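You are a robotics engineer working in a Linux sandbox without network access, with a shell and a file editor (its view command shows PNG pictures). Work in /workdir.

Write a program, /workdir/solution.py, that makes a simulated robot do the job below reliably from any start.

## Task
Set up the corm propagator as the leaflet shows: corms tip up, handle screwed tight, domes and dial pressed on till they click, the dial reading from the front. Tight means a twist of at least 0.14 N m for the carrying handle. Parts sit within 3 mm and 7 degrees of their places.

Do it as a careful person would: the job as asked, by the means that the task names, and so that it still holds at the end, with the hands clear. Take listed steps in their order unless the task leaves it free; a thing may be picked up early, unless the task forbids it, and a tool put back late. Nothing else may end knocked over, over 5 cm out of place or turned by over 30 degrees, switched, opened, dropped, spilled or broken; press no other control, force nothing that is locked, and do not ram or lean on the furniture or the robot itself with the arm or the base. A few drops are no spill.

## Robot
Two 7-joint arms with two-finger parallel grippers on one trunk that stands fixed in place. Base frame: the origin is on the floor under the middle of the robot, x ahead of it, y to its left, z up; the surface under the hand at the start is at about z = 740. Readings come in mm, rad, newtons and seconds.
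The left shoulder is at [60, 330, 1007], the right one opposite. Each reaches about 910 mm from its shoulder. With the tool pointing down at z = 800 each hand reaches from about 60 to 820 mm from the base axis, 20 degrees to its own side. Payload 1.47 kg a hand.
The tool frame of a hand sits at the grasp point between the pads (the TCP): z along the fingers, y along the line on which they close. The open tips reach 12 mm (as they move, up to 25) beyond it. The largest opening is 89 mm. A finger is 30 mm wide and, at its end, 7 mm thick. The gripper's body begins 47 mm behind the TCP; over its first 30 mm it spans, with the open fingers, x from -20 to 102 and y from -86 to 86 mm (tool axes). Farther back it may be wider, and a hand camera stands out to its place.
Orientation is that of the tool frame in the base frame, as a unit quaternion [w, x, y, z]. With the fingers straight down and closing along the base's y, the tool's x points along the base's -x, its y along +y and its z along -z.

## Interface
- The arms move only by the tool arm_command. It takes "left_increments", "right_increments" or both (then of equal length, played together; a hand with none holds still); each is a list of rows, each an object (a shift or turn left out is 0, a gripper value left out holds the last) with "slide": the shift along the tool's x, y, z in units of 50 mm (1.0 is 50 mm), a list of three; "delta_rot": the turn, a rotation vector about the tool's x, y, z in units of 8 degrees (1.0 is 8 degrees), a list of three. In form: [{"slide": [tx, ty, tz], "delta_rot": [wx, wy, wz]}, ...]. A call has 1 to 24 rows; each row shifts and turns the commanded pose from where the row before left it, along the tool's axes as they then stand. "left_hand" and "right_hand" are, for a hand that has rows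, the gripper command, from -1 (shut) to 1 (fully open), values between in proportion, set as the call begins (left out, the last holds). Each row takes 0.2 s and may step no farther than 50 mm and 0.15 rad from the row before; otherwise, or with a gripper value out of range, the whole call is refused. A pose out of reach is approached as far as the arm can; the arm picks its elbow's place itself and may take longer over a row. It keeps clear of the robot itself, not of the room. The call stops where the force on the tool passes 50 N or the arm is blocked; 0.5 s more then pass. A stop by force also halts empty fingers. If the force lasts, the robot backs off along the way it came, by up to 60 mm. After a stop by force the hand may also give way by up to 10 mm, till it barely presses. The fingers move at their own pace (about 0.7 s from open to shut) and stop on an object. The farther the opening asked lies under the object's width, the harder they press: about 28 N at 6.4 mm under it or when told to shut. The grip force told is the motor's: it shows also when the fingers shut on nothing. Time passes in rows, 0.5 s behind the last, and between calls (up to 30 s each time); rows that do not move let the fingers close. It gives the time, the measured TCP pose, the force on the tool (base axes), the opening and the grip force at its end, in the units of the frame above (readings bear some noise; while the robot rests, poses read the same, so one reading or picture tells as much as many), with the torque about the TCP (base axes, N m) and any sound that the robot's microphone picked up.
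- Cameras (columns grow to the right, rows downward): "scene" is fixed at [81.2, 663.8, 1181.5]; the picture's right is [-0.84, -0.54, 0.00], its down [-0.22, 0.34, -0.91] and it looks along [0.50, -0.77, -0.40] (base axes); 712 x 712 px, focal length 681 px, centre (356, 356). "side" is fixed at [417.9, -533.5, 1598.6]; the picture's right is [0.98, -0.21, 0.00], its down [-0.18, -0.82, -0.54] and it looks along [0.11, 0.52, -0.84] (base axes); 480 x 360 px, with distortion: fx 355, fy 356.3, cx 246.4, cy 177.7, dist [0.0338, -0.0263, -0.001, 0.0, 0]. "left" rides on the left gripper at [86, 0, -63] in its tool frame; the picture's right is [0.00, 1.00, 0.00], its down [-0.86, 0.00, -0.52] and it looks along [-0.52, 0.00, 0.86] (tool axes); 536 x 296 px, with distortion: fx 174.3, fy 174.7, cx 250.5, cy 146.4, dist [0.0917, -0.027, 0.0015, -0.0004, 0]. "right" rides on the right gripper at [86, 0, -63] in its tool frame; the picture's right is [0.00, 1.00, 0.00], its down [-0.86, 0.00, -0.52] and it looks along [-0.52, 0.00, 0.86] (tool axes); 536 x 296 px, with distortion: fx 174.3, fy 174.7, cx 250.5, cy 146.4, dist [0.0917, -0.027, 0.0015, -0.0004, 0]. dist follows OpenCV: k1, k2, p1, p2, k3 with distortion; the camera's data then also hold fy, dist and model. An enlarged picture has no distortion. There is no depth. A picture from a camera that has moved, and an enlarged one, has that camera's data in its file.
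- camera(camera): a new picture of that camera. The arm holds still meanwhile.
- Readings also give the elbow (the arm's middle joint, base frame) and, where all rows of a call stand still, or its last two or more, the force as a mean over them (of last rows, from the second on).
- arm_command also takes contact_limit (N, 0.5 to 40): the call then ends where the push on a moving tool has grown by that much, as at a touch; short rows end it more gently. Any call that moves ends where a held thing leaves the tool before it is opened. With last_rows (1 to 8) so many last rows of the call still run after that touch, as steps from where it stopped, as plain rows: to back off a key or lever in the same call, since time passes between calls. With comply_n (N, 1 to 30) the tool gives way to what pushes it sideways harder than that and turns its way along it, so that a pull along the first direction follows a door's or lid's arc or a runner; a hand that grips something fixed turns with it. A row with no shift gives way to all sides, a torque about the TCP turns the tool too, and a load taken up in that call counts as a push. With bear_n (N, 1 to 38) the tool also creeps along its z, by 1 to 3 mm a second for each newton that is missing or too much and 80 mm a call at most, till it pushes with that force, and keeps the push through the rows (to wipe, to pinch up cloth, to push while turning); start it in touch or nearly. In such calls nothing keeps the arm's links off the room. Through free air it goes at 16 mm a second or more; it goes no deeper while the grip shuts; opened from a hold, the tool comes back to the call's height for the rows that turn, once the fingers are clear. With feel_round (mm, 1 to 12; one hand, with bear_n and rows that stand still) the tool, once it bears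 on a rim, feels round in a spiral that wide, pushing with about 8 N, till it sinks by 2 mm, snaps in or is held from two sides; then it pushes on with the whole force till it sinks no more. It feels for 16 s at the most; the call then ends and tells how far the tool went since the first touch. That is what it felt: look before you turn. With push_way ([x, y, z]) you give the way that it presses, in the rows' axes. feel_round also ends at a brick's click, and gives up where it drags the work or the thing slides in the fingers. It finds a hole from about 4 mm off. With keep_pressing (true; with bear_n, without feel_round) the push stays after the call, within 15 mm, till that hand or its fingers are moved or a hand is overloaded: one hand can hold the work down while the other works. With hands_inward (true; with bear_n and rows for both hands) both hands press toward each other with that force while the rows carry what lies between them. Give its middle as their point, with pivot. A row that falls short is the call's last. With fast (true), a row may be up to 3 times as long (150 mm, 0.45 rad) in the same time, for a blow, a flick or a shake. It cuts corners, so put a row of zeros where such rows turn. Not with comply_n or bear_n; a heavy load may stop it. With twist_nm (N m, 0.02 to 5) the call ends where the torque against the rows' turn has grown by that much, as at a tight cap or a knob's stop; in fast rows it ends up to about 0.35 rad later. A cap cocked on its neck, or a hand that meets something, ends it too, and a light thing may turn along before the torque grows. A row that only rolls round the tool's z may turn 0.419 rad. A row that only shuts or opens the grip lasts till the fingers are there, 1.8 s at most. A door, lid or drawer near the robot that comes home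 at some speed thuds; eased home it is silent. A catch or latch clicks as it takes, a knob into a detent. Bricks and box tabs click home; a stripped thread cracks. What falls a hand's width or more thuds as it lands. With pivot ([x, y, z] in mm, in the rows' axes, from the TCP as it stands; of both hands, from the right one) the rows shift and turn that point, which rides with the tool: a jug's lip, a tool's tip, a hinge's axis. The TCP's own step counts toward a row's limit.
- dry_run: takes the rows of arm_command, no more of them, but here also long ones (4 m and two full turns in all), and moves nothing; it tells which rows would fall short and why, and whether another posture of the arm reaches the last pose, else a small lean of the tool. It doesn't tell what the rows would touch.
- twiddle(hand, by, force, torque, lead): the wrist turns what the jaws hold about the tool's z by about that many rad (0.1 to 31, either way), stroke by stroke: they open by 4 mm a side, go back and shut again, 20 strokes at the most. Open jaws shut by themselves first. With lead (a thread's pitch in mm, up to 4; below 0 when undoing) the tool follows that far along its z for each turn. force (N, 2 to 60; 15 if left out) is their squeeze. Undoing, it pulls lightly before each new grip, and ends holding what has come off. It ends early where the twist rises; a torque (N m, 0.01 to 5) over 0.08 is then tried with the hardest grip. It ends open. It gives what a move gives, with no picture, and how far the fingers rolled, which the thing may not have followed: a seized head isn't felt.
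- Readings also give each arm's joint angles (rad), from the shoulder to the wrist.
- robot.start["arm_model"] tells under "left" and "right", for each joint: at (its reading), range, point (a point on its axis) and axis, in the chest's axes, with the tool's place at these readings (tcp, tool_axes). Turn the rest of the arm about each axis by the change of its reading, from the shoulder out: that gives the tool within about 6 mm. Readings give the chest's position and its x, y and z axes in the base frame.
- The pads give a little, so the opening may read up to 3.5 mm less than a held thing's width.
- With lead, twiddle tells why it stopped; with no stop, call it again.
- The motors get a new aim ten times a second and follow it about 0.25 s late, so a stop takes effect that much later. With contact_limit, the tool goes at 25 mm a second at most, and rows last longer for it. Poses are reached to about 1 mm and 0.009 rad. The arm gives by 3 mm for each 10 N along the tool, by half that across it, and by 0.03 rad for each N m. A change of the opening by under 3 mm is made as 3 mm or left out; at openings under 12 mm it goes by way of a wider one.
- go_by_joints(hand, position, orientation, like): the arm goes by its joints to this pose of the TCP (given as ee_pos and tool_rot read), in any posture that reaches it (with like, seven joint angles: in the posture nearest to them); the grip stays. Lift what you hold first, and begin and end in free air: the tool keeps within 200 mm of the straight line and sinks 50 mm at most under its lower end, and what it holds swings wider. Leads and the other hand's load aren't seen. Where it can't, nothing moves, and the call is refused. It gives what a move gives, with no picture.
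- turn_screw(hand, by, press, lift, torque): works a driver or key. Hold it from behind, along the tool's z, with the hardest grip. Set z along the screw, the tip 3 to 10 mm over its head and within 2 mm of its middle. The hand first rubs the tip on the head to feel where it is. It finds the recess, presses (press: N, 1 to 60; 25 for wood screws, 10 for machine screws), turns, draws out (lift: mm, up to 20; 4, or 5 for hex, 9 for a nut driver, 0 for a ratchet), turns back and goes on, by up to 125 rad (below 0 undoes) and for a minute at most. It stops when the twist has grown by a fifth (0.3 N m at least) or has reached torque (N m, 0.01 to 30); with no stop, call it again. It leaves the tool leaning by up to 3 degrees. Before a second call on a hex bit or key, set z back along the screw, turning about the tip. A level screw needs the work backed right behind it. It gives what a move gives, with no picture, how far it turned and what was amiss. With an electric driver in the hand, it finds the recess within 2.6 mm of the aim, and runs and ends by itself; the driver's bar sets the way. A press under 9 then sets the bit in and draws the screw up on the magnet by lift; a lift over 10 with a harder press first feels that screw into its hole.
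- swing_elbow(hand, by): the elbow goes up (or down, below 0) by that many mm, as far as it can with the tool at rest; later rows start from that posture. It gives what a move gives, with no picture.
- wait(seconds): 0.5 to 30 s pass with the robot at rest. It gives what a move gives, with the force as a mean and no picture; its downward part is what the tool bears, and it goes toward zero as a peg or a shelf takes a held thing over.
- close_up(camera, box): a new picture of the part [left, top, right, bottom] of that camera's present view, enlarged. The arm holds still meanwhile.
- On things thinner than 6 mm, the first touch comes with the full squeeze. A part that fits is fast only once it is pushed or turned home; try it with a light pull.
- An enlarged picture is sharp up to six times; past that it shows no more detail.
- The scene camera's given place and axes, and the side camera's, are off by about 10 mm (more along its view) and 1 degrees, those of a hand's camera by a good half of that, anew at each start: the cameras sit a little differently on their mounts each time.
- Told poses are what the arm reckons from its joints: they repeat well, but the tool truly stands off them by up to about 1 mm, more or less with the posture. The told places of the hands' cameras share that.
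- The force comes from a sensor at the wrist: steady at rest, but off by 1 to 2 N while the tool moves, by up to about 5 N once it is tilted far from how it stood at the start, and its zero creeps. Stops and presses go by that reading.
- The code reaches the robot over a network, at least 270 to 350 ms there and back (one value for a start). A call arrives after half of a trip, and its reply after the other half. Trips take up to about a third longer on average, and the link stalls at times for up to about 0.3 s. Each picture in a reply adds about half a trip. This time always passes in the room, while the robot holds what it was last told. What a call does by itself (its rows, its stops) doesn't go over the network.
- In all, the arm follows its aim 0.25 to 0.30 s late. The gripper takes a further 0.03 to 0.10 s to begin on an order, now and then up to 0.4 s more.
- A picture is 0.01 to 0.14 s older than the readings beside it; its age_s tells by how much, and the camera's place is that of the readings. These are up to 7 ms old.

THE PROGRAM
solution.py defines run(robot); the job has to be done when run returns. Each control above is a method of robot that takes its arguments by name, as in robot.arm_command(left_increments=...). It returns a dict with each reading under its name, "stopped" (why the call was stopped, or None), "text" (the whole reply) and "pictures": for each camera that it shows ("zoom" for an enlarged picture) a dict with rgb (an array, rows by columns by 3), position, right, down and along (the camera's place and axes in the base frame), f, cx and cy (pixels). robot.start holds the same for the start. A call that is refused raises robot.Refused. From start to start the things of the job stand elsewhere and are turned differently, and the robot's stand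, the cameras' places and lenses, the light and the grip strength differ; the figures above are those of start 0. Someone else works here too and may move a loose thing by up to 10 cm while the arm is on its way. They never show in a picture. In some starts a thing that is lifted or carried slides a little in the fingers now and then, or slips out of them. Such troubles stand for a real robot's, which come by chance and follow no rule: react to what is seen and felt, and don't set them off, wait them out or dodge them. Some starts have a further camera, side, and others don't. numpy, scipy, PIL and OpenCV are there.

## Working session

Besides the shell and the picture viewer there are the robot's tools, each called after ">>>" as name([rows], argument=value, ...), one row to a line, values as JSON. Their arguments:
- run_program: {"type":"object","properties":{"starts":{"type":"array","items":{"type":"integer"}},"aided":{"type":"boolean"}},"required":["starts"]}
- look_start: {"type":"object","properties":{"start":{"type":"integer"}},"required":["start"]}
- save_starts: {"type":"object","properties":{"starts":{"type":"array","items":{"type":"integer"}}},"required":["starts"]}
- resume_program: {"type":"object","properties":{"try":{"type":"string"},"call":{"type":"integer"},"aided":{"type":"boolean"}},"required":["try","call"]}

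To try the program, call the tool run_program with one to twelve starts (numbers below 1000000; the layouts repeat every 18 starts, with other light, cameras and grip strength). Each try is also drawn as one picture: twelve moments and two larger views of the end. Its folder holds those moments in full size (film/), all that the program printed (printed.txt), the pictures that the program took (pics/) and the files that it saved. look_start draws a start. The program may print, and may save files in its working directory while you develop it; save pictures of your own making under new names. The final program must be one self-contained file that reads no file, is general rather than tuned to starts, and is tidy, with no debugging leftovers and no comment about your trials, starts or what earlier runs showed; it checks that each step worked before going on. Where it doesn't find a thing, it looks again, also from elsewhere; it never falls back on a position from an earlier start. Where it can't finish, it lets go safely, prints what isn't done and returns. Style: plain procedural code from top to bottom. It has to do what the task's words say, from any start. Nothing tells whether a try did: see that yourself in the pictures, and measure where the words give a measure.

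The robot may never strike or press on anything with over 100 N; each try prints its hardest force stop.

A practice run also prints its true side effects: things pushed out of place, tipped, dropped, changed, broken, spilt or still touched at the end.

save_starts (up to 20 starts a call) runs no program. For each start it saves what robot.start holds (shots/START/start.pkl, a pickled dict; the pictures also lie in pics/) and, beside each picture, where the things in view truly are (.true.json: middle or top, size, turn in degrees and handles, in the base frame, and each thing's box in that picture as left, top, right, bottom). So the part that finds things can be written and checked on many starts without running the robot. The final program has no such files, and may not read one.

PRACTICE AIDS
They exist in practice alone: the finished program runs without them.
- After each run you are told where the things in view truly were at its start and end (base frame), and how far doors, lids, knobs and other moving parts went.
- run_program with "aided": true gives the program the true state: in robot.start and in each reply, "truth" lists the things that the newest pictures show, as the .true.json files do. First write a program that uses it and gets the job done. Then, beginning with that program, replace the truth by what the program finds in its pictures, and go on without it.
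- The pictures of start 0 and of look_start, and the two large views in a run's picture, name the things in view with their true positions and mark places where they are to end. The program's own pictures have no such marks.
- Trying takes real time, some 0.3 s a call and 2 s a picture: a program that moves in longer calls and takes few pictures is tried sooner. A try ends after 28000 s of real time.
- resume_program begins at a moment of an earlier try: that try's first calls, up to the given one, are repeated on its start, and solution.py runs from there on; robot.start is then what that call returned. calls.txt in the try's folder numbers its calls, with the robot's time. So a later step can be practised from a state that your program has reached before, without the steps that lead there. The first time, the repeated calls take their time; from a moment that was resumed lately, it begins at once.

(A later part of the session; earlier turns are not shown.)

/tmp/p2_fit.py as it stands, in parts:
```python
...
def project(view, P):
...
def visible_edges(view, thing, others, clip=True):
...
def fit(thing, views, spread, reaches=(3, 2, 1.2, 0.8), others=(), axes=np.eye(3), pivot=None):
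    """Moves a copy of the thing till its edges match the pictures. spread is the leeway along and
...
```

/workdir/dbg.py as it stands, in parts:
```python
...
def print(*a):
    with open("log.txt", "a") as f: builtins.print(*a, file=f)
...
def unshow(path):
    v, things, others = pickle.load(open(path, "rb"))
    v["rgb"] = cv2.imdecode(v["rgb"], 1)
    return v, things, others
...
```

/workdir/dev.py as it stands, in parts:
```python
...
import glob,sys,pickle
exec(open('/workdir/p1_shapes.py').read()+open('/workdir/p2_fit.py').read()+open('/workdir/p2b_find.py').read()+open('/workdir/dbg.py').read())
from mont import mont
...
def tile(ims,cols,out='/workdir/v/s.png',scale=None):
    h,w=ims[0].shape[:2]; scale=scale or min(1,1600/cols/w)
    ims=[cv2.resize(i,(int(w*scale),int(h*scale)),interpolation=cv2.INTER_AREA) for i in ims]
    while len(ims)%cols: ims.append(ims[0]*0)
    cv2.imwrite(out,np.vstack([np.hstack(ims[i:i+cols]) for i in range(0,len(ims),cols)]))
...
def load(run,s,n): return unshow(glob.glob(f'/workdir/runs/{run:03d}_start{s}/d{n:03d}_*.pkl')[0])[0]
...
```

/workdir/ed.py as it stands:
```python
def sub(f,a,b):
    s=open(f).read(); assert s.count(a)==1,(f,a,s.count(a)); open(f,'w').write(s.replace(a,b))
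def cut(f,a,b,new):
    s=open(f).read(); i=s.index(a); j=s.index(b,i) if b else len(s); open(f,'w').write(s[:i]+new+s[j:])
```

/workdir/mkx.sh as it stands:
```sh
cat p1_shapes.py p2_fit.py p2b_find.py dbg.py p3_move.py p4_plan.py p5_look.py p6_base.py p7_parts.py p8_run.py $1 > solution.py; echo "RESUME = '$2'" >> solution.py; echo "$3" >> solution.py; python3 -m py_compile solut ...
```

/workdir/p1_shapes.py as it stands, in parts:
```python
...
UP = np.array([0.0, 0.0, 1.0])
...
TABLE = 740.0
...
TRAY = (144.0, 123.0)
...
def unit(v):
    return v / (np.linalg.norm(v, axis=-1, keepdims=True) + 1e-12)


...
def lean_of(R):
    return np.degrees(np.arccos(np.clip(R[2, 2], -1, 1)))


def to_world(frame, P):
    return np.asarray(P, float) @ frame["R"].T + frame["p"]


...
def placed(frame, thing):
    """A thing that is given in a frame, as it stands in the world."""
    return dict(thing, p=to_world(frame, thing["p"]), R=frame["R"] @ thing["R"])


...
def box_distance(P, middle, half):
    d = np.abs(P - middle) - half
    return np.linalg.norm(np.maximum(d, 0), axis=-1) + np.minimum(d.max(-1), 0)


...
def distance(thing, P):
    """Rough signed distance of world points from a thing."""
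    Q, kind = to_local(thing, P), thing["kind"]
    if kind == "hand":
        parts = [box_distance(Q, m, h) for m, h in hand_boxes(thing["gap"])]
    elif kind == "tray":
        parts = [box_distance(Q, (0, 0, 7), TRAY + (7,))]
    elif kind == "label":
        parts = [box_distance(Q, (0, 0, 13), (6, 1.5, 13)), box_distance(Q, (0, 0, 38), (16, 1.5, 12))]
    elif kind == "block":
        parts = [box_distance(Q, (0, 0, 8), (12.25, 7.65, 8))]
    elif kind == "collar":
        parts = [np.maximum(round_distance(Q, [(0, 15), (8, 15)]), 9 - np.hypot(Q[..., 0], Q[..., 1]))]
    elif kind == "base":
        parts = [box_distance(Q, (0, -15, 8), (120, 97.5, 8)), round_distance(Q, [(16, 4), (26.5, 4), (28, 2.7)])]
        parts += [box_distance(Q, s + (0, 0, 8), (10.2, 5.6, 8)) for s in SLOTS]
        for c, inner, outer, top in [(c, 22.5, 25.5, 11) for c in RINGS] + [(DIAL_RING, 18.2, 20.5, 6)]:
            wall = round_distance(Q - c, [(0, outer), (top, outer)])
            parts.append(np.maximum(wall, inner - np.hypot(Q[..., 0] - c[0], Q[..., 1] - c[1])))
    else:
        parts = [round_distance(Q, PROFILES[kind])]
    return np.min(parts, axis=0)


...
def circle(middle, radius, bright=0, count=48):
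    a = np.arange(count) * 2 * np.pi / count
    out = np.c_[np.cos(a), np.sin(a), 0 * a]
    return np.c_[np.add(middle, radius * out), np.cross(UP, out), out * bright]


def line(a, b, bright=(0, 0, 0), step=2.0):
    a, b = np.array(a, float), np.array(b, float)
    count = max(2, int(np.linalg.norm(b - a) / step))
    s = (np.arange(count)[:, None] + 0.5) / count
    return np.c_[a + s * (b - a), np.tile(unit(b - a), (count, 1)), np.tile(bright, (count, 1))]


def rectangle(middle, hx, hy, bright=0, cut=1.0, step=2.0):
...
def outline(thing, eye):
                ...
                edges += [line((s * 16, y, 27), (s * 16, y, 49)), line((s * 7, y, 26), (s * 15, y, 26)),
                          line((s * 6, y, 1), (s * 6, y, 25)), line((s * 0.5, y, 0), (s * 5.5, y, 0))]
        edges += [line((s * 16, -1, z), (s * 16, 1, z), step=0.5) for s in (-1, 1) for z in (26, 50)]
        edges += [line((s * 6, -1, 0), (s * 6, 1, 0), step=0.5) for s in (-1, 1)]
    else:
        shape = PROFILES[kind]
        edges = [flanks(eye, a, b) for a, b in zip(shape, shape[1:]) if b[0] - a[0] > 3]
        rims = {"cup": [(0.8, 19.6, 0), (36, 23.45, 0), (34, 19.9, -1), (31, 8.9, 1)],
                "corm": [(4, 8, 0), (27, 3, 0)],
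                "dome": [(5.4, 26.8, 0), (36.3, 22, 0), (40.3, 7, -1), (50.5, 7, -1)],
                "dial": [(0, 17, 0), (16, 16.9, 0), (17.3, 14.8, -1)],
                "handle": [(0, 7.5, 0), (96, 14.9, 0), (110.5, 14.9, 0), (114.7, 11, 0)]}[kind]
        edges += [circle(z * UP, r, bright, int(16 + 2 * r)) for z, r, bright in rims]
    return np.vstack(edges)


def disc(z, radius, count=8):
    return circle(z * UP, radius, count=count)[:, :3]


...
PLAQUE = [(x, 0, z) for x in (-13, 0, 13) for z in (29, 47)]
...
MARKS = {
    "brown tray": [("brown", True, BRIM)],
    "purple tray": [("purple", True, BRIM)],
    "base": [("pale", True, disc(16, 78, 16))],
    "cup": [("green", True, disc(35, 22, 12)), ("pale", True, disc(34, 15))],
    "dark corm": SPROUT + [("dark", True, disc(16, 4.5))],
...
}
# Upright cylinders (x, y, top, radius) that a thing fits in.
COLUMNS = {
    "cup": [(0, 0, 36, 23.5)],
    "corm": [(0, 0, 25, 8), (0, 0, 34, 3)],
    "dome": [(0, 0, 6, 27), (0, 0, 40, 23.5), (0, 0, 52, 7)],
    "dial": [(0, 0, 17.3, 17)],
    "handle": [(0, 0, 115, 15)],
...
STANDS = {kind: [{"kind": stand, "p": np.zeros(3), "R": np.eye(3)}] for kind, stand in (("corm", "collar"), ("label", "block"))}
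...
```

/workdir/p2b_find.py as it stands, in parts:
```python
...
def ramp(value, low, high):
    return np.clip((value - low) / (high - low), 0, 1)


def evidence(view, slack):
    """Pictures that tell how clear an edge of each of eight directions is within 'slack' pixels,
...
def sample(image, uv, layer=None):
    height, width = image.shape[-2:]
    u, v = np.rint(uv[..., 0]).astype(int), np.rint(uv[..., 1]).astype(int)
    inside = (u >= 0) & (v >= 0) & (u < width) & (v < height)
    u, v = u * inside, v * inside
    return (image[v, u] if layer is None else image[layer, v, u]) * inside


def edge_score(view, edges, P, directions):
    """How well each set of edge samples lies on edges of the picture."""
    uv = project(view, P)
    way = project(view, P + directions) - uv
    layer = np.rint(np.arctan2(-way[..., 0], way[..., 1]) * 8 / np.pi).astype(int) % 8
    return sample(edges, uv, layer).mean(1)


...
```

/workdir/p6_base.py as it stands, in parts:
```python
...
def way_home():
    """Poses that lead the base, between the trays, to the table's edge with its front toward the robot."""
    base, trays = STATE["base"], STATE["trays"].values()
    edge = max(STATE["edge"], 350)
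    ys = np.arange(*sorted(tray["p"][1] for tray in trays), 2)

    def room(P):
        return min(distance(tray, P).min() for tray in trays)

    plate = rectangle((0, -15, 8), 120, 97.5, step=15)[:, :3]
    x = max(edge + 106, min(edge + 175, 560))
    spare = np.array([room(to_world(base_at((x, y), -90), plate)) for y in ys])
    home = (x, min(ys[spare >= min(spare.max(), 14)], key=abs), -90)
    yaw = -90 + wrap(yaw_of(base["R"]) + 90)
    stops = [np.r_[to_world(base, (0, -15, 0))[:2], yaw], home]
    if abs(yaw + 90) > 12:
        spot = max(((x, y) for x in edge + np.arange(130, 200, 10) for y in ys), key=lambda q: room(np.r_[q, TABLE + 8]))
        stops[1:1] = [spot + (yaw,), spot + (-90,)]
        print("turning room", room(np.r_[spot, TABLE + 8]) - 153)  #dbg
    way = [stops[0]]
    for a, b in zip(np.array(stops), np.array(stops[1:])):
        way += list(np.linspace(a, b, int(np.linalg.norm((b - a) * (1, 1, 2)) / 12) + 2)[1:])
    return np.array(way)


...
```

View /workdir/v/s.png

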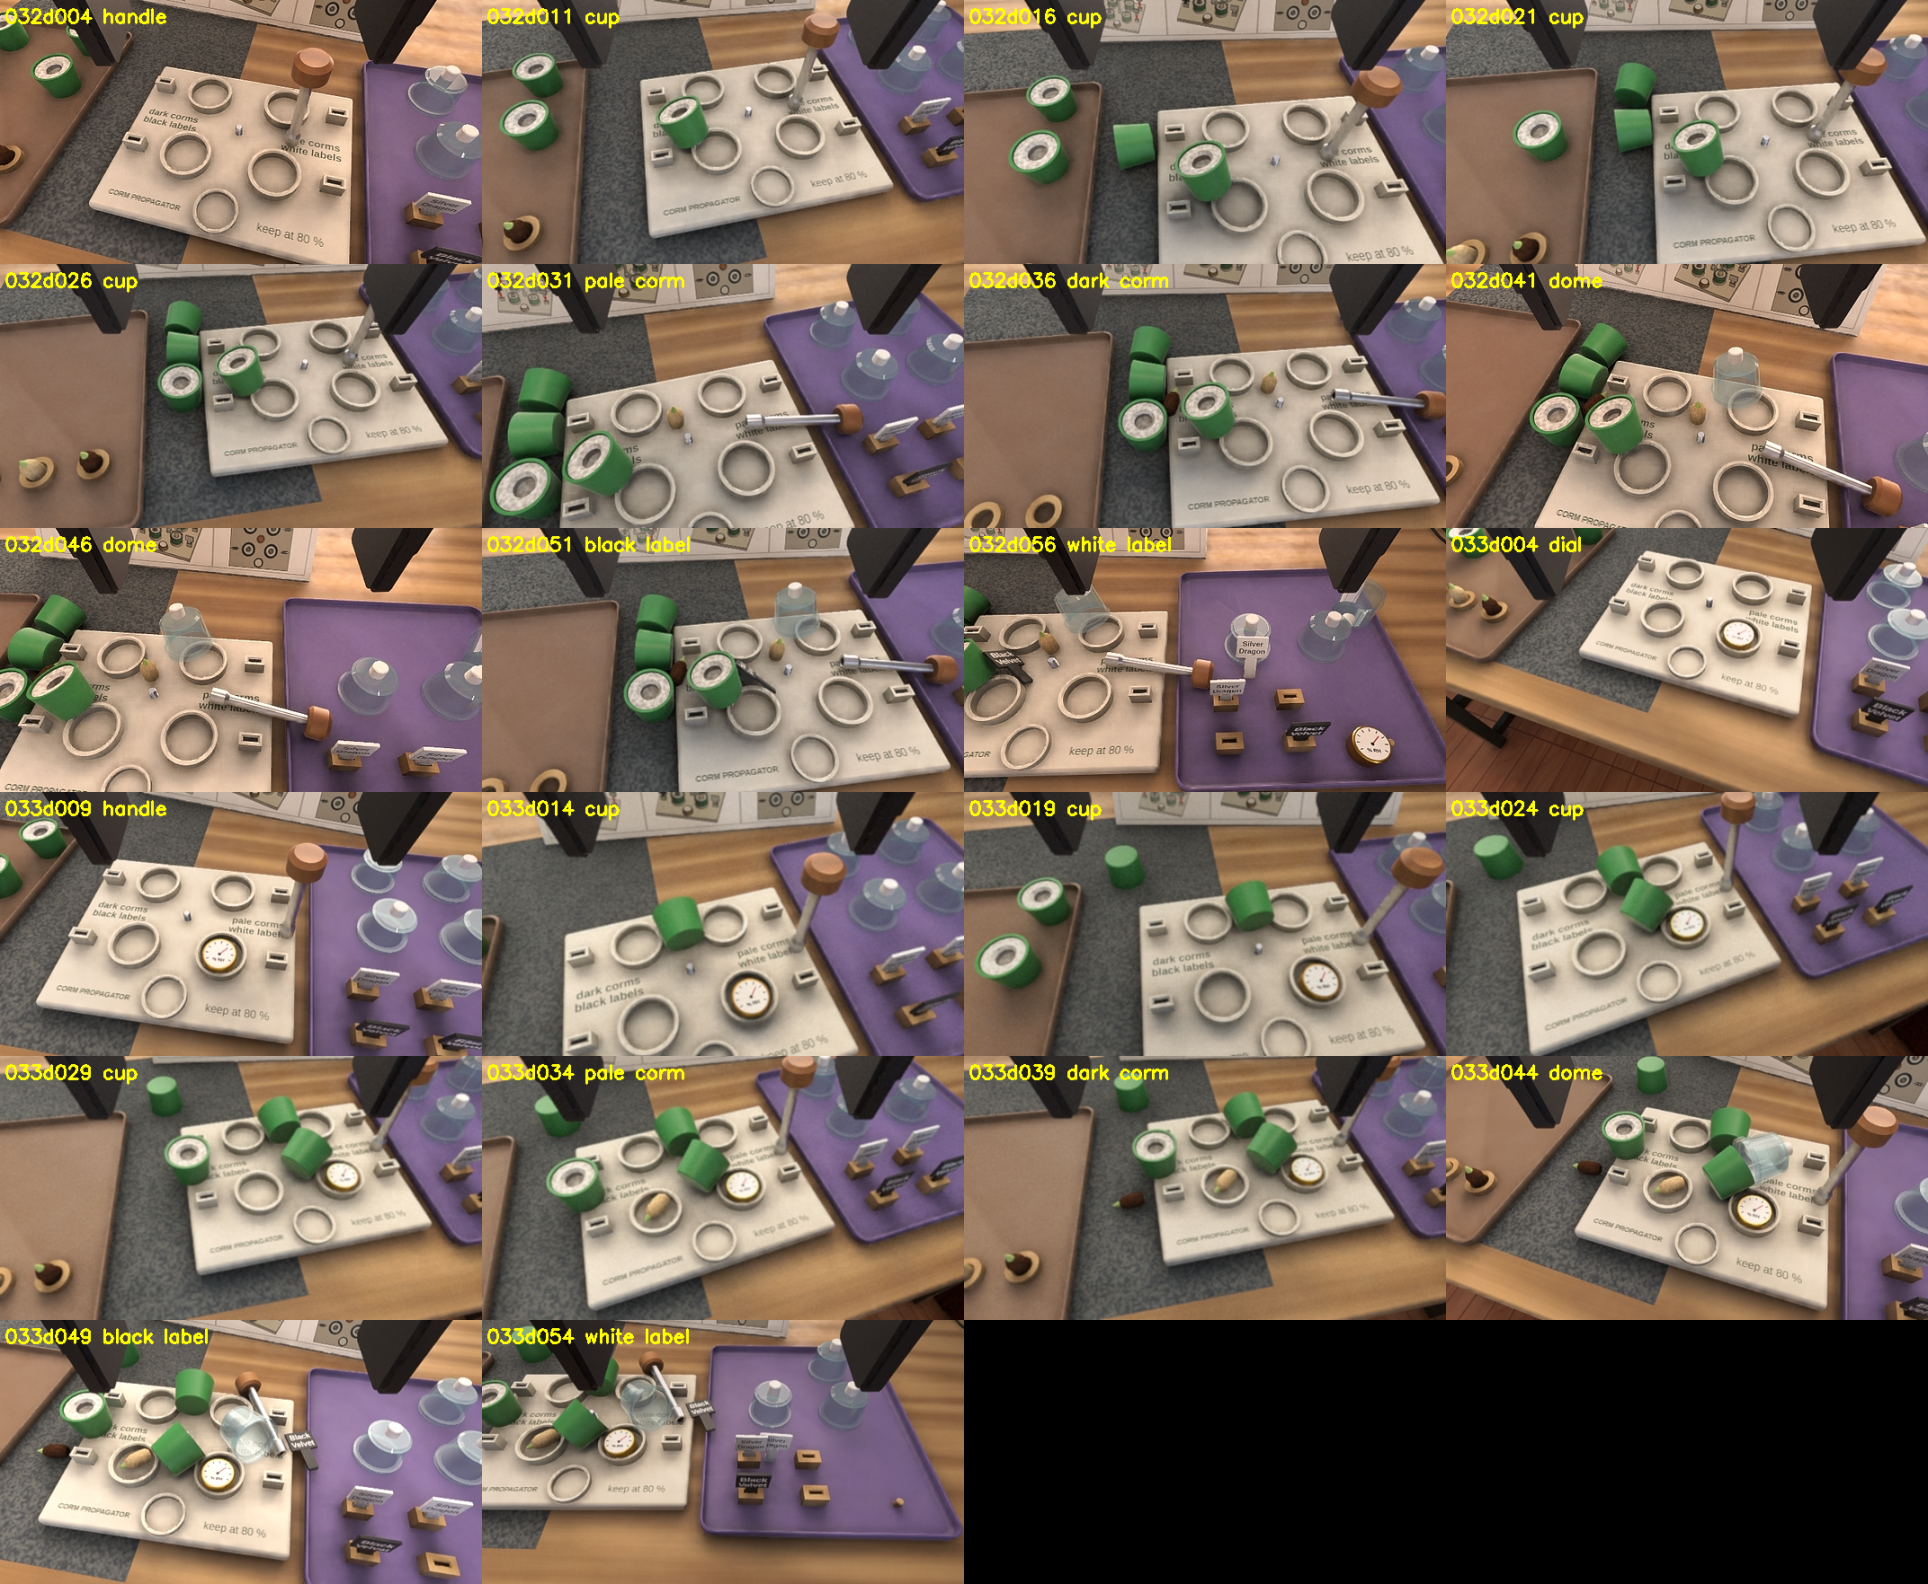

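```bash
cd /workdir && mkdir -p bak3 && cp p*.py dbg.py bak3/ && cat > p2c_stray.py <<'E'


# ---------------------------------------------------------------- finding a part that lies anyhow
RANDOM = np.random.default_rng(0)


def height(kind):
    return max(column[2] for column in COLUMNS[kind])


def middle_of(part):
    return to_world(part, height(part["kind"]) / 2 * UP)


def silhouettes(kind):
    """Sixty edge samples round a part's middle, as they show from each 15 degrees between its top and its foot."""
    part, table = {"kind": kind, "p": -height(kind) / 2 * UP, "R": np.eye(3)}, []
    for angle in np.radians(np.arange(7.5, 180, 15)):
        eye = (0, 300, 0) if kind == "label" else (300 * np.sin(angle), 0, 300 * np.cos(angle))
        E = visible_edges({"p": np.array(eye), "hands": []}, part, [], clip=False)
        table.append(E[np.linspace(0, len(E) - 1, 60).astype(int), :6])
    return np.array(table)


def likeness(view, clues, name, table, middles, turns):
    """How much the picture looks like the part in each of these poses."""
    kind, (edges, colours) = name.split()[-1], clues
    eye = unit(np.einsum("ni,nij->nj", view["p"] - middles, turns))
    if kind != "label":
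        turns = turns @ Rot.from_rotvec(np.arctan2(eye[:, 1], eye[:, 0])[:, None] * UP).as_matrix()
    E, back = table[(np.degrees(np.arccos(eye[:, 2])) / 15.01).astype(int)], turns.transpose(0, 2, 1)
    score = edge_score(view, edges, middles[:, None] + E[..., :3] @ back, E[..., 3:] @ back)
    for colour, wanted, P in STRAY_MARKS[name]:
        share = sample(colours[colour], project(view, middles[:, None] + (P - height(kind) / 2 * UP) @ back)).mean(1)
        score *= 0.2 + 0.8 * (share if wanted else 1 - share)
    return score


def shaken(middles, turns, shift, degrees):
    """The poses, each moved and turned a little at random."""
    jolt = Rot.from_rotvec(RANDOM.normal(size=middles.shape) * degrees, degrees=True).as_matrix()
    return middles + RANDOM.normal(size=middles.shape) * shift, jolt @ turns


def landings(kind, spot, reach, things):
    """Many poses in which a part may have come to rest within reach of a spot."""
    ticks = np.arange(-reach, reach, 4.0)
    floor = np.stack(np.broadcast_arrays(spot[0] + ticks[:, None], spot[1] + ticks, TABLE + 60), -1).reshape(-1, 3)
    for _ in range(8):
        floor[:, 2] -= np.min([floor[:, 2] - TABLE] + [np.maximum(distance(thing, floor) - 1, 0) for thing in things], 0)
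    floor = np.repeat(floor, 24, 0)
    leans = RANDOM.choice([0, 30, 60, 90, 180], len(floor), p=[0.08, 0.15, 0.15, 0.6, 0.02])
    turns = Rot.from_euler("ZX", np.c_[RANDOM.uniform(0, 360, len(floor)), leans], degrees=True).as_matrix()
    floor, turns = shaken(floor, turns, (1, 1, 3), 5)
    return floor - (turns[:, 2] @ silhouettes(kind)[5, :, :3].T).min(1)[:, None] * UP, turns


def spot_stray(views, name, middles, turns, things, slacks):
    """Narrows many guesses at a part's pose down to the few that the pictures bear out, best first."""
    kind = name.split()[-1]
    table = silhouettes(kind)
    for slack in slacks:
        clues = [evidence(view, max(1.0, slack * view["f"] / np.linalg.norm(view["p"] - middles[0]))) for view in views]
        scores = np.array([np.concatenate([likeness(view, clue, name, table, middles[i:i + 5000], turns[i:i + 5000])
                                           for i in range(0, len(middles), 5000)]) for view, clue in zip(views, clues)])
        score = np.sort(scores, 0)[-2:].prod(0) ** 0.5 * (0.5 + scores.min(0))
        order = np.argsort(-score)[:4000]
        for thing in things:
            order = order[distance(thing, middles[order]) > (0 if thing["kind"] == "label" else 0.05 * height(kind) - 3)]
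        cells = np.round(np.c_[middles[order] / 15, turns[order, :, 2] * 1.5])
        best = order[np.sort(np.unique(cells, axis=0, return_index=True)[1])][:int(25 * slack)]
        found = [{"name": name, "kind": kind, "p": middles[i] - turns[i] @ UP * height(kind) / 2, "R": turns[i], "score": score[i]} for i in best[:8]]
        middles, turns = shaken(np.repeat(middles[best], 250, 0), np.repeat(turns[best], 250, 0), 0.7 * slack, 3 * slack)
    spread = (3, 3, 3, 8, 8, 8 * (kind == "label"))
    fits = [fit(part, views, spread, (2.5, 1.5, 1, 0.8), things, part["R"], middle_of(part)) for part in found]
    return sorted(fits, key=lambda part: -part["match"] * part["score"])
E
python3 - <<'E'
from ed import *
sub('p1_shapes.py','''# Upright cylinders (x, y''','''STRAY_MARKS = dict(MARKS, **{
    "cup": [("green", True, [(0, -22, 33), (0, 22, 33), (21, 0, 25), (20, 0, 12)])],
    "dome": [("pale", True, disc(47, 4))],
    "dial": [("pale", True, disc(17.3, 11.5)), ("wood", True, disc(15, 16.5))],
    "black label": [("dark", True, PLAQUE + [(0, 0, 5), (0, 0, 15)])],
    "white label": [("pale", True, PLAQUE + [(0, 0, 5), (0, 0, 15)])],
})
# Upright cylinders (x, y''')
sub('p1_shapes.py','''        parts = [box_distance(Q, (0, 0, 7), TRAY + (7,))]
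''','''        hollow = box_distance(Q, (0, 0, 54), (TRAY[0] - 4, TRAY[1] - 4, 50))
        parts = [np.maximum(box_distance(Q, (0, 0, 7.5), TRAY + (7.5,)), -hollow)]
''')
sub('p6_base.py','plate = rectangle((0, -15, 8), 120','plate = rectangle((0, -15, 2), 120')
sub('dev.py',"+open('/workdir/dbg.py')","+open('/workdir/p2c_stray.py').read()+open('/workdir/dbg.py')")
E
sed -i 's/p2b_find.py/p2b_find.py p2c_stray.py/' mk.sh mkx.sh
cat > t7.py <<'E'
from dev import *
import time
def cases():
    for r in (31,32,33):
        fs=sorted(glob.glob(f'/workdir/runs/{r:03d}_*/d*_lost.pkl'))
        for i in range(0,len(fs),3): yield f"{r}.{fs[i][-12:-9]}",[unshow(f)[0] for f in fs[i:i+3]]
def world(W):
    th=[W["base"]]+list(W["trays"].values())+[placed(W["base"],s) for s in W["seated"]]
    for p in sum(W["loose"].values(),[]):
        if not p.get("unseen"): th+=[p]+[placed(p,s) for s in STANDS.get(p["kind"],[])]
    return [dict(t,parts=[]) for t in th]
if __name__=="__main__":
    k,n=int(sys.argv[1]),int(sys.argv[2]); only=sys.argv[3:] 
    for j,(tag,vs) in enumerate(cases()):
        if j%n!=k: continue
        v=vs[0]; name=v["name"]; kind=name.split()[-1]
        if only and not (kind in only or tag in only): continue
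        th=world(v["world"]); t0=time.time()
        F=spot_stray(vs,name,*landings(kind,v["where"],170,th),th,(3.5,2.5,1.5,1)); f=F[0]
        T=[t for t in v["truth"] if t["name"].split()[-1]==kind]
        t=min(T,key=lambda t:np.linalg.norm(np.array(t["centre"])-middle_of(f))) if T else None
        rest=[g for g in F if np.linalg.norm(middle_of(g)-middle_of(f))>15]
        print(tag,name,middle_of(f).round(),'lean %.0f s %.2f m %.2f'%(lean_of(f["R"]),f["score"],f["match"]),'| err',t and (np.round(np.array(t["centre"])-middle_of(f),1),t["tilt"]),'| next',[('%.2f %.2f'%(g["score"],g["match"])) for g in rest[:1]],'%.0fs'%(time.time()-t0),flush=True)
        pickle.dump(F,open(f'v/f_{tag}.pkl','wb'))
E
export OMP_NUM_THREADS=1 OPENBLAS_NUM_THREADS=1; (python3 t7.py 0 2 > v/a.txt 2>&1 & python3 t7.py 1 2 > v/b.txt 2>&1; wait); sort v/a.txt v/b.txt
```

```text
31.003 pale corm [727.  69. 746.] lean 76 s 0.32 m 0.81 | err (array([ 0.2, -1.7,  1.6]), 88) | next [] 6s
31.008 dark corm [607. 125. 763.] lean 90 s 0.29 m 0.91 | err (array([1.1, 0.8, 1.2]), 90) | next [] 6s
31.013 pale corm [476. 118. 762.] lean 79 s 0.39 m 0.78 | err (array([-0.6, -2.2,  1.7]), 88) | next ['0.25 0.67'] 6s
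31.018 dark corm [531. 236. 745.] lean 41 s 0.55 m 0.87 | err (array([ 0. , -5.5,  5.6]), 74) | next [] 6s
31.023 dome [665.  -3. 763.] lean 99 s 0.56 m 0.82 | err (array([0.1, 0.5, 0.2]), 99) | next ['0.51 0.60'] 7s
31.028 dome [666.  -3. 763.] lean 100 s 0.56 m 0.83 | err (array([-0.5,  0.8,  0.4]), 99) | next ['0.51 0.64'] 7s
31.033 dome [666.  -3. 763.] lean 90 s 0.48 m 0.78 | err (array([-1.4,  0.5,  0.4]), 99) | next ['0.51 0.61'] 7s
31.038 dome [511.  89. 803.] lean 174 s 0.47 m 0.65 | err (array([154.1, -91.3, -40. ]), 99) | next ['0.47 0.60'] 7s
31.043 black label [713.  50. 741.] lean 87 s 0.80 m 0.84 | err (array([ 0.1, -0.5,  0.5]), 90) | next ['0.74 0.73'] 5s
31.048 white label [ 551. -135.  746.] lean 89 s 1.24 m 0.93 | err (array([ 0.4,  0.5, -0.6]), 90) | next [] 6s
31.053 black label [441. 107. 753.] lean 10 s 0.49 m 0.67 | err (array([  61.9, -241.6,   15.6]), 0) | next ['0.46 0.56'] 6s
31.058 white label [ 551. -135.  745.] lean 90 s 1.19 m 0.87 | err (array([ 0.3,  0.3, -0.4]), 90) | next ['1.05 0.90'] 5s
32.003 handle [552. -58. 813.] lean 3 s 0.55 m 0.74 | err None | next ['0.39 0.60'] 7s
32.010 cup [537.  73. 779.] lean 29 s 1.25 m 0.89 | err (array([0.1, 0.2, 0.9]), 28) | next [] 7s
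32.015 cup [537.  73. 780.] lean 27 s 1.18 m 0.91 | err (array([-0. ,  0.3, -0. ]), 28) | next ['0.98 0.90'] 7s
32.020 cup [537.  73. 780.] lean 27 s 1.22 m 0.90 | err (array([0. , 0.3, 0.2]), 28) | next ['1.03 0.88'] 7s
32.025 cup [539. 143. 757.] lean 0 s 1.11 m 0.98 | err (array([0.2, 0.2, 0.7]), 0) | next ['1.20 0.92'] 7s
32.030 pale corm [573.   7. 771.] lean 0 s 0.74 m 0.94 | err (array([-0.2, -0.4,  1.8]), 0) | next [] 6s
32.035 dark corm [565. 113. 769.] lean 126 s 0.36 m 0.81 | err (array([ 0.4,  0.2, -5.4]), 88) | next [] 5s
32.040 dome [591.  43. 772.] lean 169 s 0.73 m 0.67 | err (array([ 28. , -66.5,  15.5]), 16) | next ['0.71 0.63'] 6s
32.045 dome [619. -23. 788.] lean 16 s 0.71 m 0.83 | err (array([-0.2,  0.3, -0. ]), 16) | next ['0.67 0.65'] 6s
32.050 black label [501. 119. 778.] lean 21 s 0.57 m 0.72 | err (array([ 42.7, -82.6, -10.3]), 72) | next ['0.57 0.72'] 6s
32.055 white label [ 546. -215.  766.] lean 26 s 1.04 m 0.99 | err (array([0.3, 0.5, 0.7]), 26) | next ['0.75 0.72'] 5s
33.003 dial [510. -45. 763.] lean 6 s 0.94 m 0.63 | err None | next [] 6s
33.008 handle [ 553. -109.  814.] lean 0 s 0.66 m 0.90 | err None | next ['0.42 0.58'] 7s
33.013 cup [596.   1. 776.] lean 85 s 0.98 m 0.87 | err (array([-0.2,  0.1,  1. ]), 84) | next [] 7s
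33.018 cup [700. 140. 758.] lean 178 s 1.16 m 0.86 | err (array([ 0.8, -0.1, -0.1]), 180) | next ['0.93 0.87'] 6s
33.023 cup [538. -10. 779.] lean 71 s 1.00 m 0.87 | err (array([ 0.4, -0.4,  0.6]), 71) | next ['0.75 0.86'] 7s
33.028 cup [556. 112. 775.] lean 1 s 1.29 m 0.95 | err (array([ 0.6,  1.1, -0.9]), 0) | next ['0.92 0.81'] 6s
33.033 pale corm [517.  46. 764.] lean 80 s 0.41 m 0.77 | err (array([-3. ,  0.5, -0.4]), 88) | next [] 6s
33.038 dark corm [521. 150. 746.] lean 74 s 0.60 m 0.84 | err (array([-0.6,  1. ,  1.6]), 88) | next [] 5s
33.043 dome [592.  47. 770.] lean 159 s 0.71 m 0.67 | err (array([-25.2, -90.7,  18.3]), 84) | next ['0.61 0.60'] 7s
33.048 black label [ 563. -134.  751.] lean 92 s 0.42 m 0.76 | err (array([-0.6,  1.6,  4.8]), 88) | next ['0.46 0.65'] 6s
33.053 white label [576. -91. 787.] lean 174 s 0.71 m 0.75 | err (array([-14. , -41.4, -31.2]), 88) | next ['0.65 0.72'] 6s
```

```bash
cd /workdir && cat > t8.py <<'E'
from t7 import *
ims=[]
for tag,vs in cases():
    if tag in sys.argv[1:]:
        f=pickle.load(open(f'v/f_{tag}.pkl','rb'))[0]
        for v in vs:
            k=4; S=int(0.9*max(height(f["kind"]),34)*v["f"]/np.linalg.norm(v["p"]-f["p"]))
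            u=project(v,middle_of(f)); k=100/S
            M=np.array([[k,0,100-k*u[0]],[0,k,100-k*u[1]]]); im=cv2.warpAffine(np.ascontiguousarray(v["rgb"][...,::-1]),M,(200,200),flags=cv2.INTER_CUBIC); o=im.copy()
            E=visible_edges(v,f,[])
            for q in project(v,E[:,:3]) if len(E) else []: cv2.circle(o,(int((q[0]*k+M[0,2])*16),int((q[1]*k+M[1,2])*16)),16,(0,0,255),-1,cv2.LINE_AA,4)
            cv2.putText(o,tag,(2,14),0,.5,(0,255,255)); ims.append(np.hstack([im,o]) if v is vs[0] else o)
rows=[np.hstack(ims[i:i+3]) for i in range(0,len(ims),3)]
tile(rows,2,'v/s.png',1)
E
python3 t8.py 31.003 31.013 31.018 32.035 33.033 33.038 31.053 33.053
```

```text
(no output)
```

View /workdir/v/s.png

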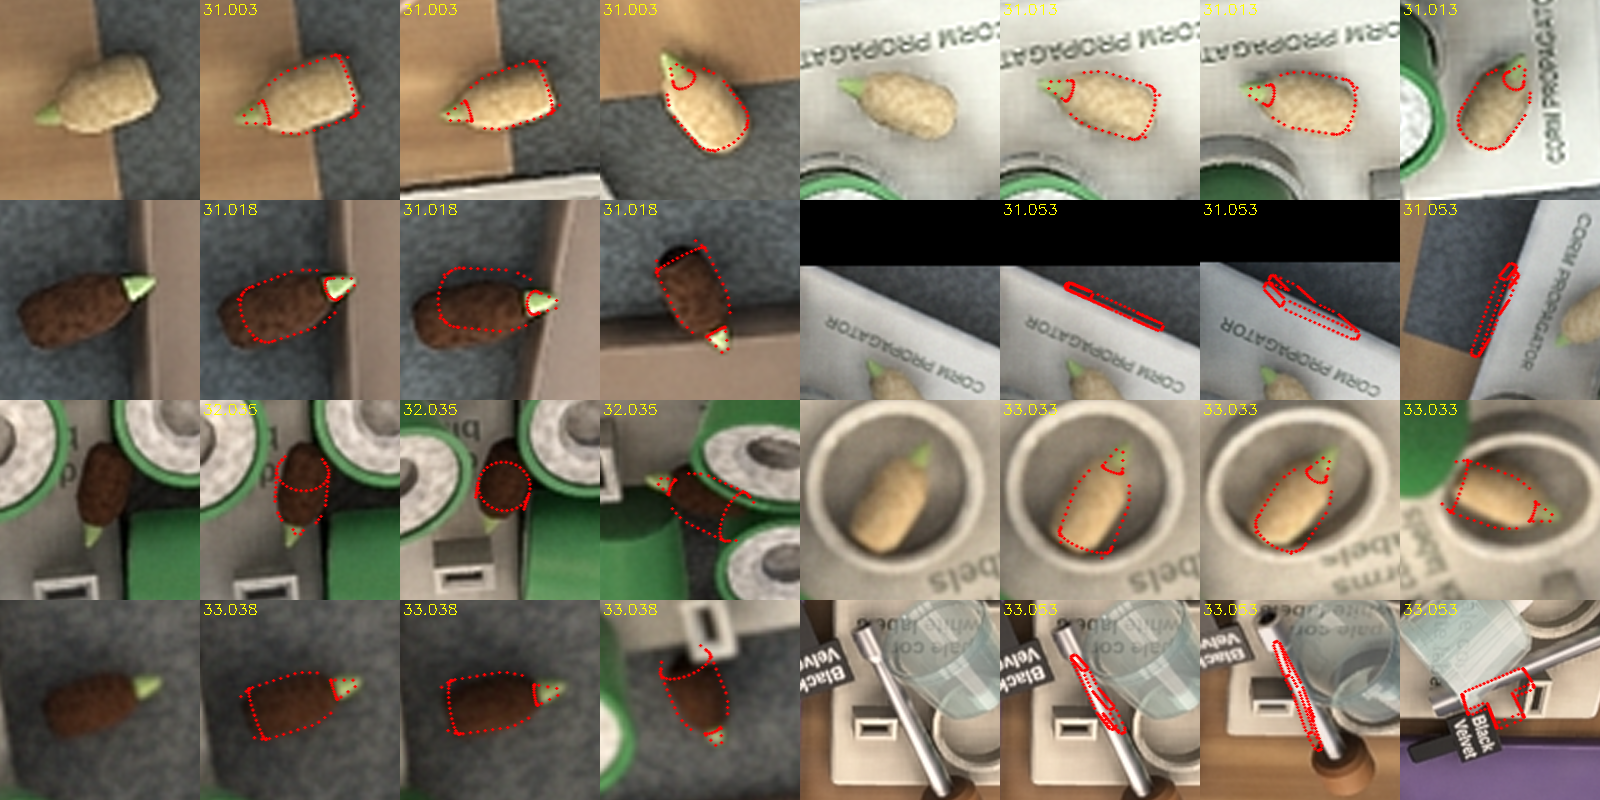

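```bash
cd /workdir && python3 - <<'E'
from ed import *
sub('p1_shapes.py','''"corm": [(4, 8, 0), (27, 3, 0)],''','''"corm": [(4, 8, 0) if unit(eye)[2] > 0.6 else (0.4, 6.4, 0), (27, 3, 0)],''')
cut('p2c_stray.py','def spot_stray',None,'''def room(P, things):
    """How far each point is from the table and from these things."""
    return np.min([P[..., 2] - TABLE] + [distance(thing, P) for thing in things], 0)


def unexplained(view, slack, things):
    """The picture's evidence, with the edges that known things account for dimmed."""
    edges, colours = evidence(view, slack)
    known = np.zeros(edges.shape, np.float32)
    for E in view.setdefault("known", [visible_edges(view, dict(thing, rough=True), []) for thing in things]):
        for P, way in zip(E[:, :3], E[:, 3:6]):
            a, b = project(view, [P - 2 * way, P + 2 * way])
            layer = round(np.arctan2(a[0] - b[0], b[1] - a[1]) * 8 / np.pi) % 8
            cv2.line(known[layer], np.rint(a).astype(int), np.rint(b).astype(int), 0.6, int(2 * slack + 2))
    return edges * (1 - np.maximum(known, np.maximum(np.roll(known, 1, 0), np.roll(known, -1, 0)))), colours


def spot_stray(views, name, middles, turns, things, slacks):
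    """Narrows many guesses at a part's pose down to the few that the pictures bear out, best first."""
    kind = name.split()[-1]
    table = silhouettes(kind)
    for slack in slacks:
        scores = []
        for view in views:
            clues = unexplained(view, max(1.0, slack * view["f"] / np.linalg.norm(view["p"] - middles.mean(0))), things)
            scores.append(np.concatenate([likeness(view, clues, name, table, middles[i:i + 5000], turns[i:i + 5000])
                                          for i in range(0, len(middles), 5000)]))
        score = np.sort(scores, 0)[-2:].prod(0) ** 0.5 * (0.5 + np.min(scores, 0))
        order = np.argsort(-score)[:4000]
        body = np.r_[table[5, ::5, :3], table[5, ::5, :3] * (-1, -1, 1), [(0, 0, 0)]]
        sunk = -room(middles[order, None] + body @ turns[order].transpose(0, 2, 1), things).min(1)
        score[order] *= ramp(sunk, slack + 4, slack)
        order = order[np.argsort(-score[order])]
        cells = np.round(np.c_[middles[order] / 20, turns[order, :, 2]])
        best = order[np.sort(np.unique(cells, axis=0, return_index=True)[1])][:int(12 + 20 * slack)]
        found = [{"name": name, "kind": kind, "p": middles[i] - turns[i] @ UP * height(kind) / 2, "R": turns[i], "score": score[i]} for i in best[:6]]
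        middles, turns = shaken(np.repeat(middles[best], 250, 0), np.repeat(turns[best], 250, 0), 0.7 * slack, 3 * slack)
    spread = (3, 3, 3, 8, 8, 8 * (kind == "label"))
    fits = [fit(part, views, spread, (2.5, 1.5, 1, 0.8), things, part["R"], middle_of(part)) for part in found]
    return sorted(fits, key=lambda part: -part["match"] * part["score"])
''')
sub('p2c_stray.py','''        score *= 0.2 + 0.8 * (share if wanted else 1 - share)
    return score
''','''        score *= 0.2 + 0.8 * (share if wanted else 1 - share)
    return score * (0.3 + 0.7 * ramp(np.abs(eye[:, 1]), 0.1, 0.4) if kind == "label" else 1)
''')
sub('p2c_stray.py','''        floor[:, 2] -= np.min([floor[:, 2] - TABLE] + [np.maximum(distance(thing, floor) - 1, 0) for thing in things], 0)
''','''        floor[:, 2] -= np.maximum(room(floor, things), 0)
''')
sub('t7.py','''[placed(W["base"],s) for s in W["seated"]]''','''[placed(W["base"],s) for s in W["seated"]]''')
sub('t7.py','''th=world(v["world"]); t0=time.time()''','''th=world(v["world"]); t0=time.time()
        if tag[:2]!=globals().get("last"): earlier=[]
        last=tag[:2]''')
E
cat > t7.py <<'E'
from dev import *
import time
def cases():
    for r in (31,32,33):
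        fs=sorted(glob.glob(f'/workdir/runs/{r:03d}_*/d*_lost.pkl'))
        for i in range(0,len(fs),3): yield f"{r}.{fs[i][-12:-9]}",[unshow(f)[0] for f in fs[i:i+3]]
def world(W):
    th=[W["base"]]+list(W["trays"].values())+[placed(W["base"],s) for s in W["seated"]]
    for p in sum(W["loose"].values(),[]):
        if not p.get("unseen"): th+=[p]+[placed(p,s) for s in STANDS.get(p["kind"],[])]
    return [dict(t,parts=[]) for t in th]
if __name__=="__main__":
    k,n=int(sys.argv[1]),int(sys.argv[2]); only=sys.argv[3:] 
    for j,(tag,vs) in enumerate(cases()):
        if j%n!=k: continue
        v=vs[0]; name=v["name"]; kind=name.split()[-1]
        if only and not (kind in only or tag in only): continue
        th=world(v["world"]); t0=time.time()
        F=spot_stray(vs,name,*landings(kind,v["where"],170,th),th,(3.5,2.5,1.5,1)); f=F[0]
        T=[t for t in v["truth"] if t["name"].split()[-1]==kind]
        t=min(T,key=lambda t:np.linalg.norm(np.array(t["centre"])-middle_of(f))) if T else None
        rest=[g for g in F if np.linalg.norm(middle_of(g)-middle_of(f))>15]
        print(tag,name,middle_of(f).round(),'L%.0f s%.2f m%.2f'%(lean_of(f["R"]),f["score"],f["match"]),'|',t and (np.round(np.array(t["centre"])-middle_of(f)).astype(int).tolist(),t["tilt"]),*[('| %.2f %.2f'%(g["score"],g["match"])) for g in rest[:1]],flush=True)
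        pickle.dump(F,open(f'v/f_{tag}.pkl','wb'))
E
cat > t7.sh <<'E'
export OMP_NUM_THREADS=1 OPENBLAS_NUM_THREADS=1; (python3 t7.py 0 2 $* > v/a.txt 2>&1 & python3 t7.py 1 2 $* > v/b.txt 2>&1; wait); sort -k2,3 -s v/a.txt v/b.txt
E
time sh t7.sh corm dome label handle dial
```

```text
31.043 black label [713.  50. 740.] L88 s0.74 m0.89 | ([0, -1, 1], 90)
31.053 black label [539. 234. 749.] L75 s0.25 m0.77 | ([174, -185, -8], 90) | 0.27 0.65
33.048 black label [ 563. -134.  749.] L94 s0.27 m0.76 | ([-1, 2, 7], 88) | 0.27 0.60
32.050 black label [569. 132. 757.] L64 s0.35 m0.66 | ([-25, -96, 11], 72) | 0.34 0.60
32.035 dark corm [557. 116. 768.] L61 s0.38 m0.77 | ([8, -3, -4], 88)
33.038 dark corm [520. 150. 747.] L84 s0.69 m0.88 | ([0, 1, 1], 88)
31.008 dark corm [606. 126. 767.] L95 s0.28 m0.76 | ([2, 0, -3], 90)
31.018 dark corm [530. 231. 750.] L71 s0.61 m0.95 | ([1, 0, 1], 74)
33.003 dial [509. -44. 765.] L3 s0.56 m0.65 | None
31.038 dome [ 551. -202.  767.] L99 s0.42 m0.75 | ([0, 0, 0], 99) | 0.33 0.80
33.043 dome [556. 113. 784.] L15 s0.60 m0.60 | ([11, -157, 4], 84)
32.045 dome [619. -23. 788.] L16 s0.67 m0.82 | ([0, 0, 0], 16) | 0.35 0.52
32.040 dome [619. -24. 788.] L16 s0.66 m0.86 | ([0, 1, 0], 16) | 0.48 0.62
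31.033 dome [663.  -2. 766.] L91 s0.40 m0.83 | ([2, 0, -3], 99) | 0.36 0.51
31.023 dome [665.  -3. 763.] L100 s0.52 m0.82 | ([0, 1, 0], 99) | 0.39 0.62
31.028 dome [665.  -3. 763.] L101 s0.53 m0.75 | ([0, 1, 0], 99) | 0.37 0.81
33.008 handle [ 553. -109.  813.] L0 s0.54 m0.90 | None | 0.43 0.52
32.003 handle [554. -58. 814.] L0 s0.57 m0.93 | None | 0.31 0.57
31.003 pale corm [728.  68. 746.] L87 s0.34 m0.88 | ([-1, -1, 2], 88)
31.013 pale corm [475. 116. 763.] L85 s0.35 m0.88 | ([0, 0, 1], 88)
32.030 pale corm [573.   7. 771.] L0 s0.64 m0.95 | ([0, 0, 2], 0)
33.033 pale corm [516.  45. 765.] L81 s0.36 m0.80 | ([-2, 1, -1], 88)
32.055 white label [ 546. -215.  766.] L26 s0.79 m0.99 | ([0, 0, 1], 26) | 0.47 0.65
31.048 white label [ 551. -135.  746.] L89 s1.16 m0.93 | ([0, 0, -1], 90)
31.058 white label [ 551. -135.  746.] L88 s1.21 m0.88 | ([0, 0, -1], 90) | 1.00 0.90
33.053 white label [ 576. -110.  757.] L91 s0.47 m0.73 | ([-14, -22, -1], 88) | 0.41 0.75
real	1m41.932s
user	3m16.171s
sys	0m4.724s
```

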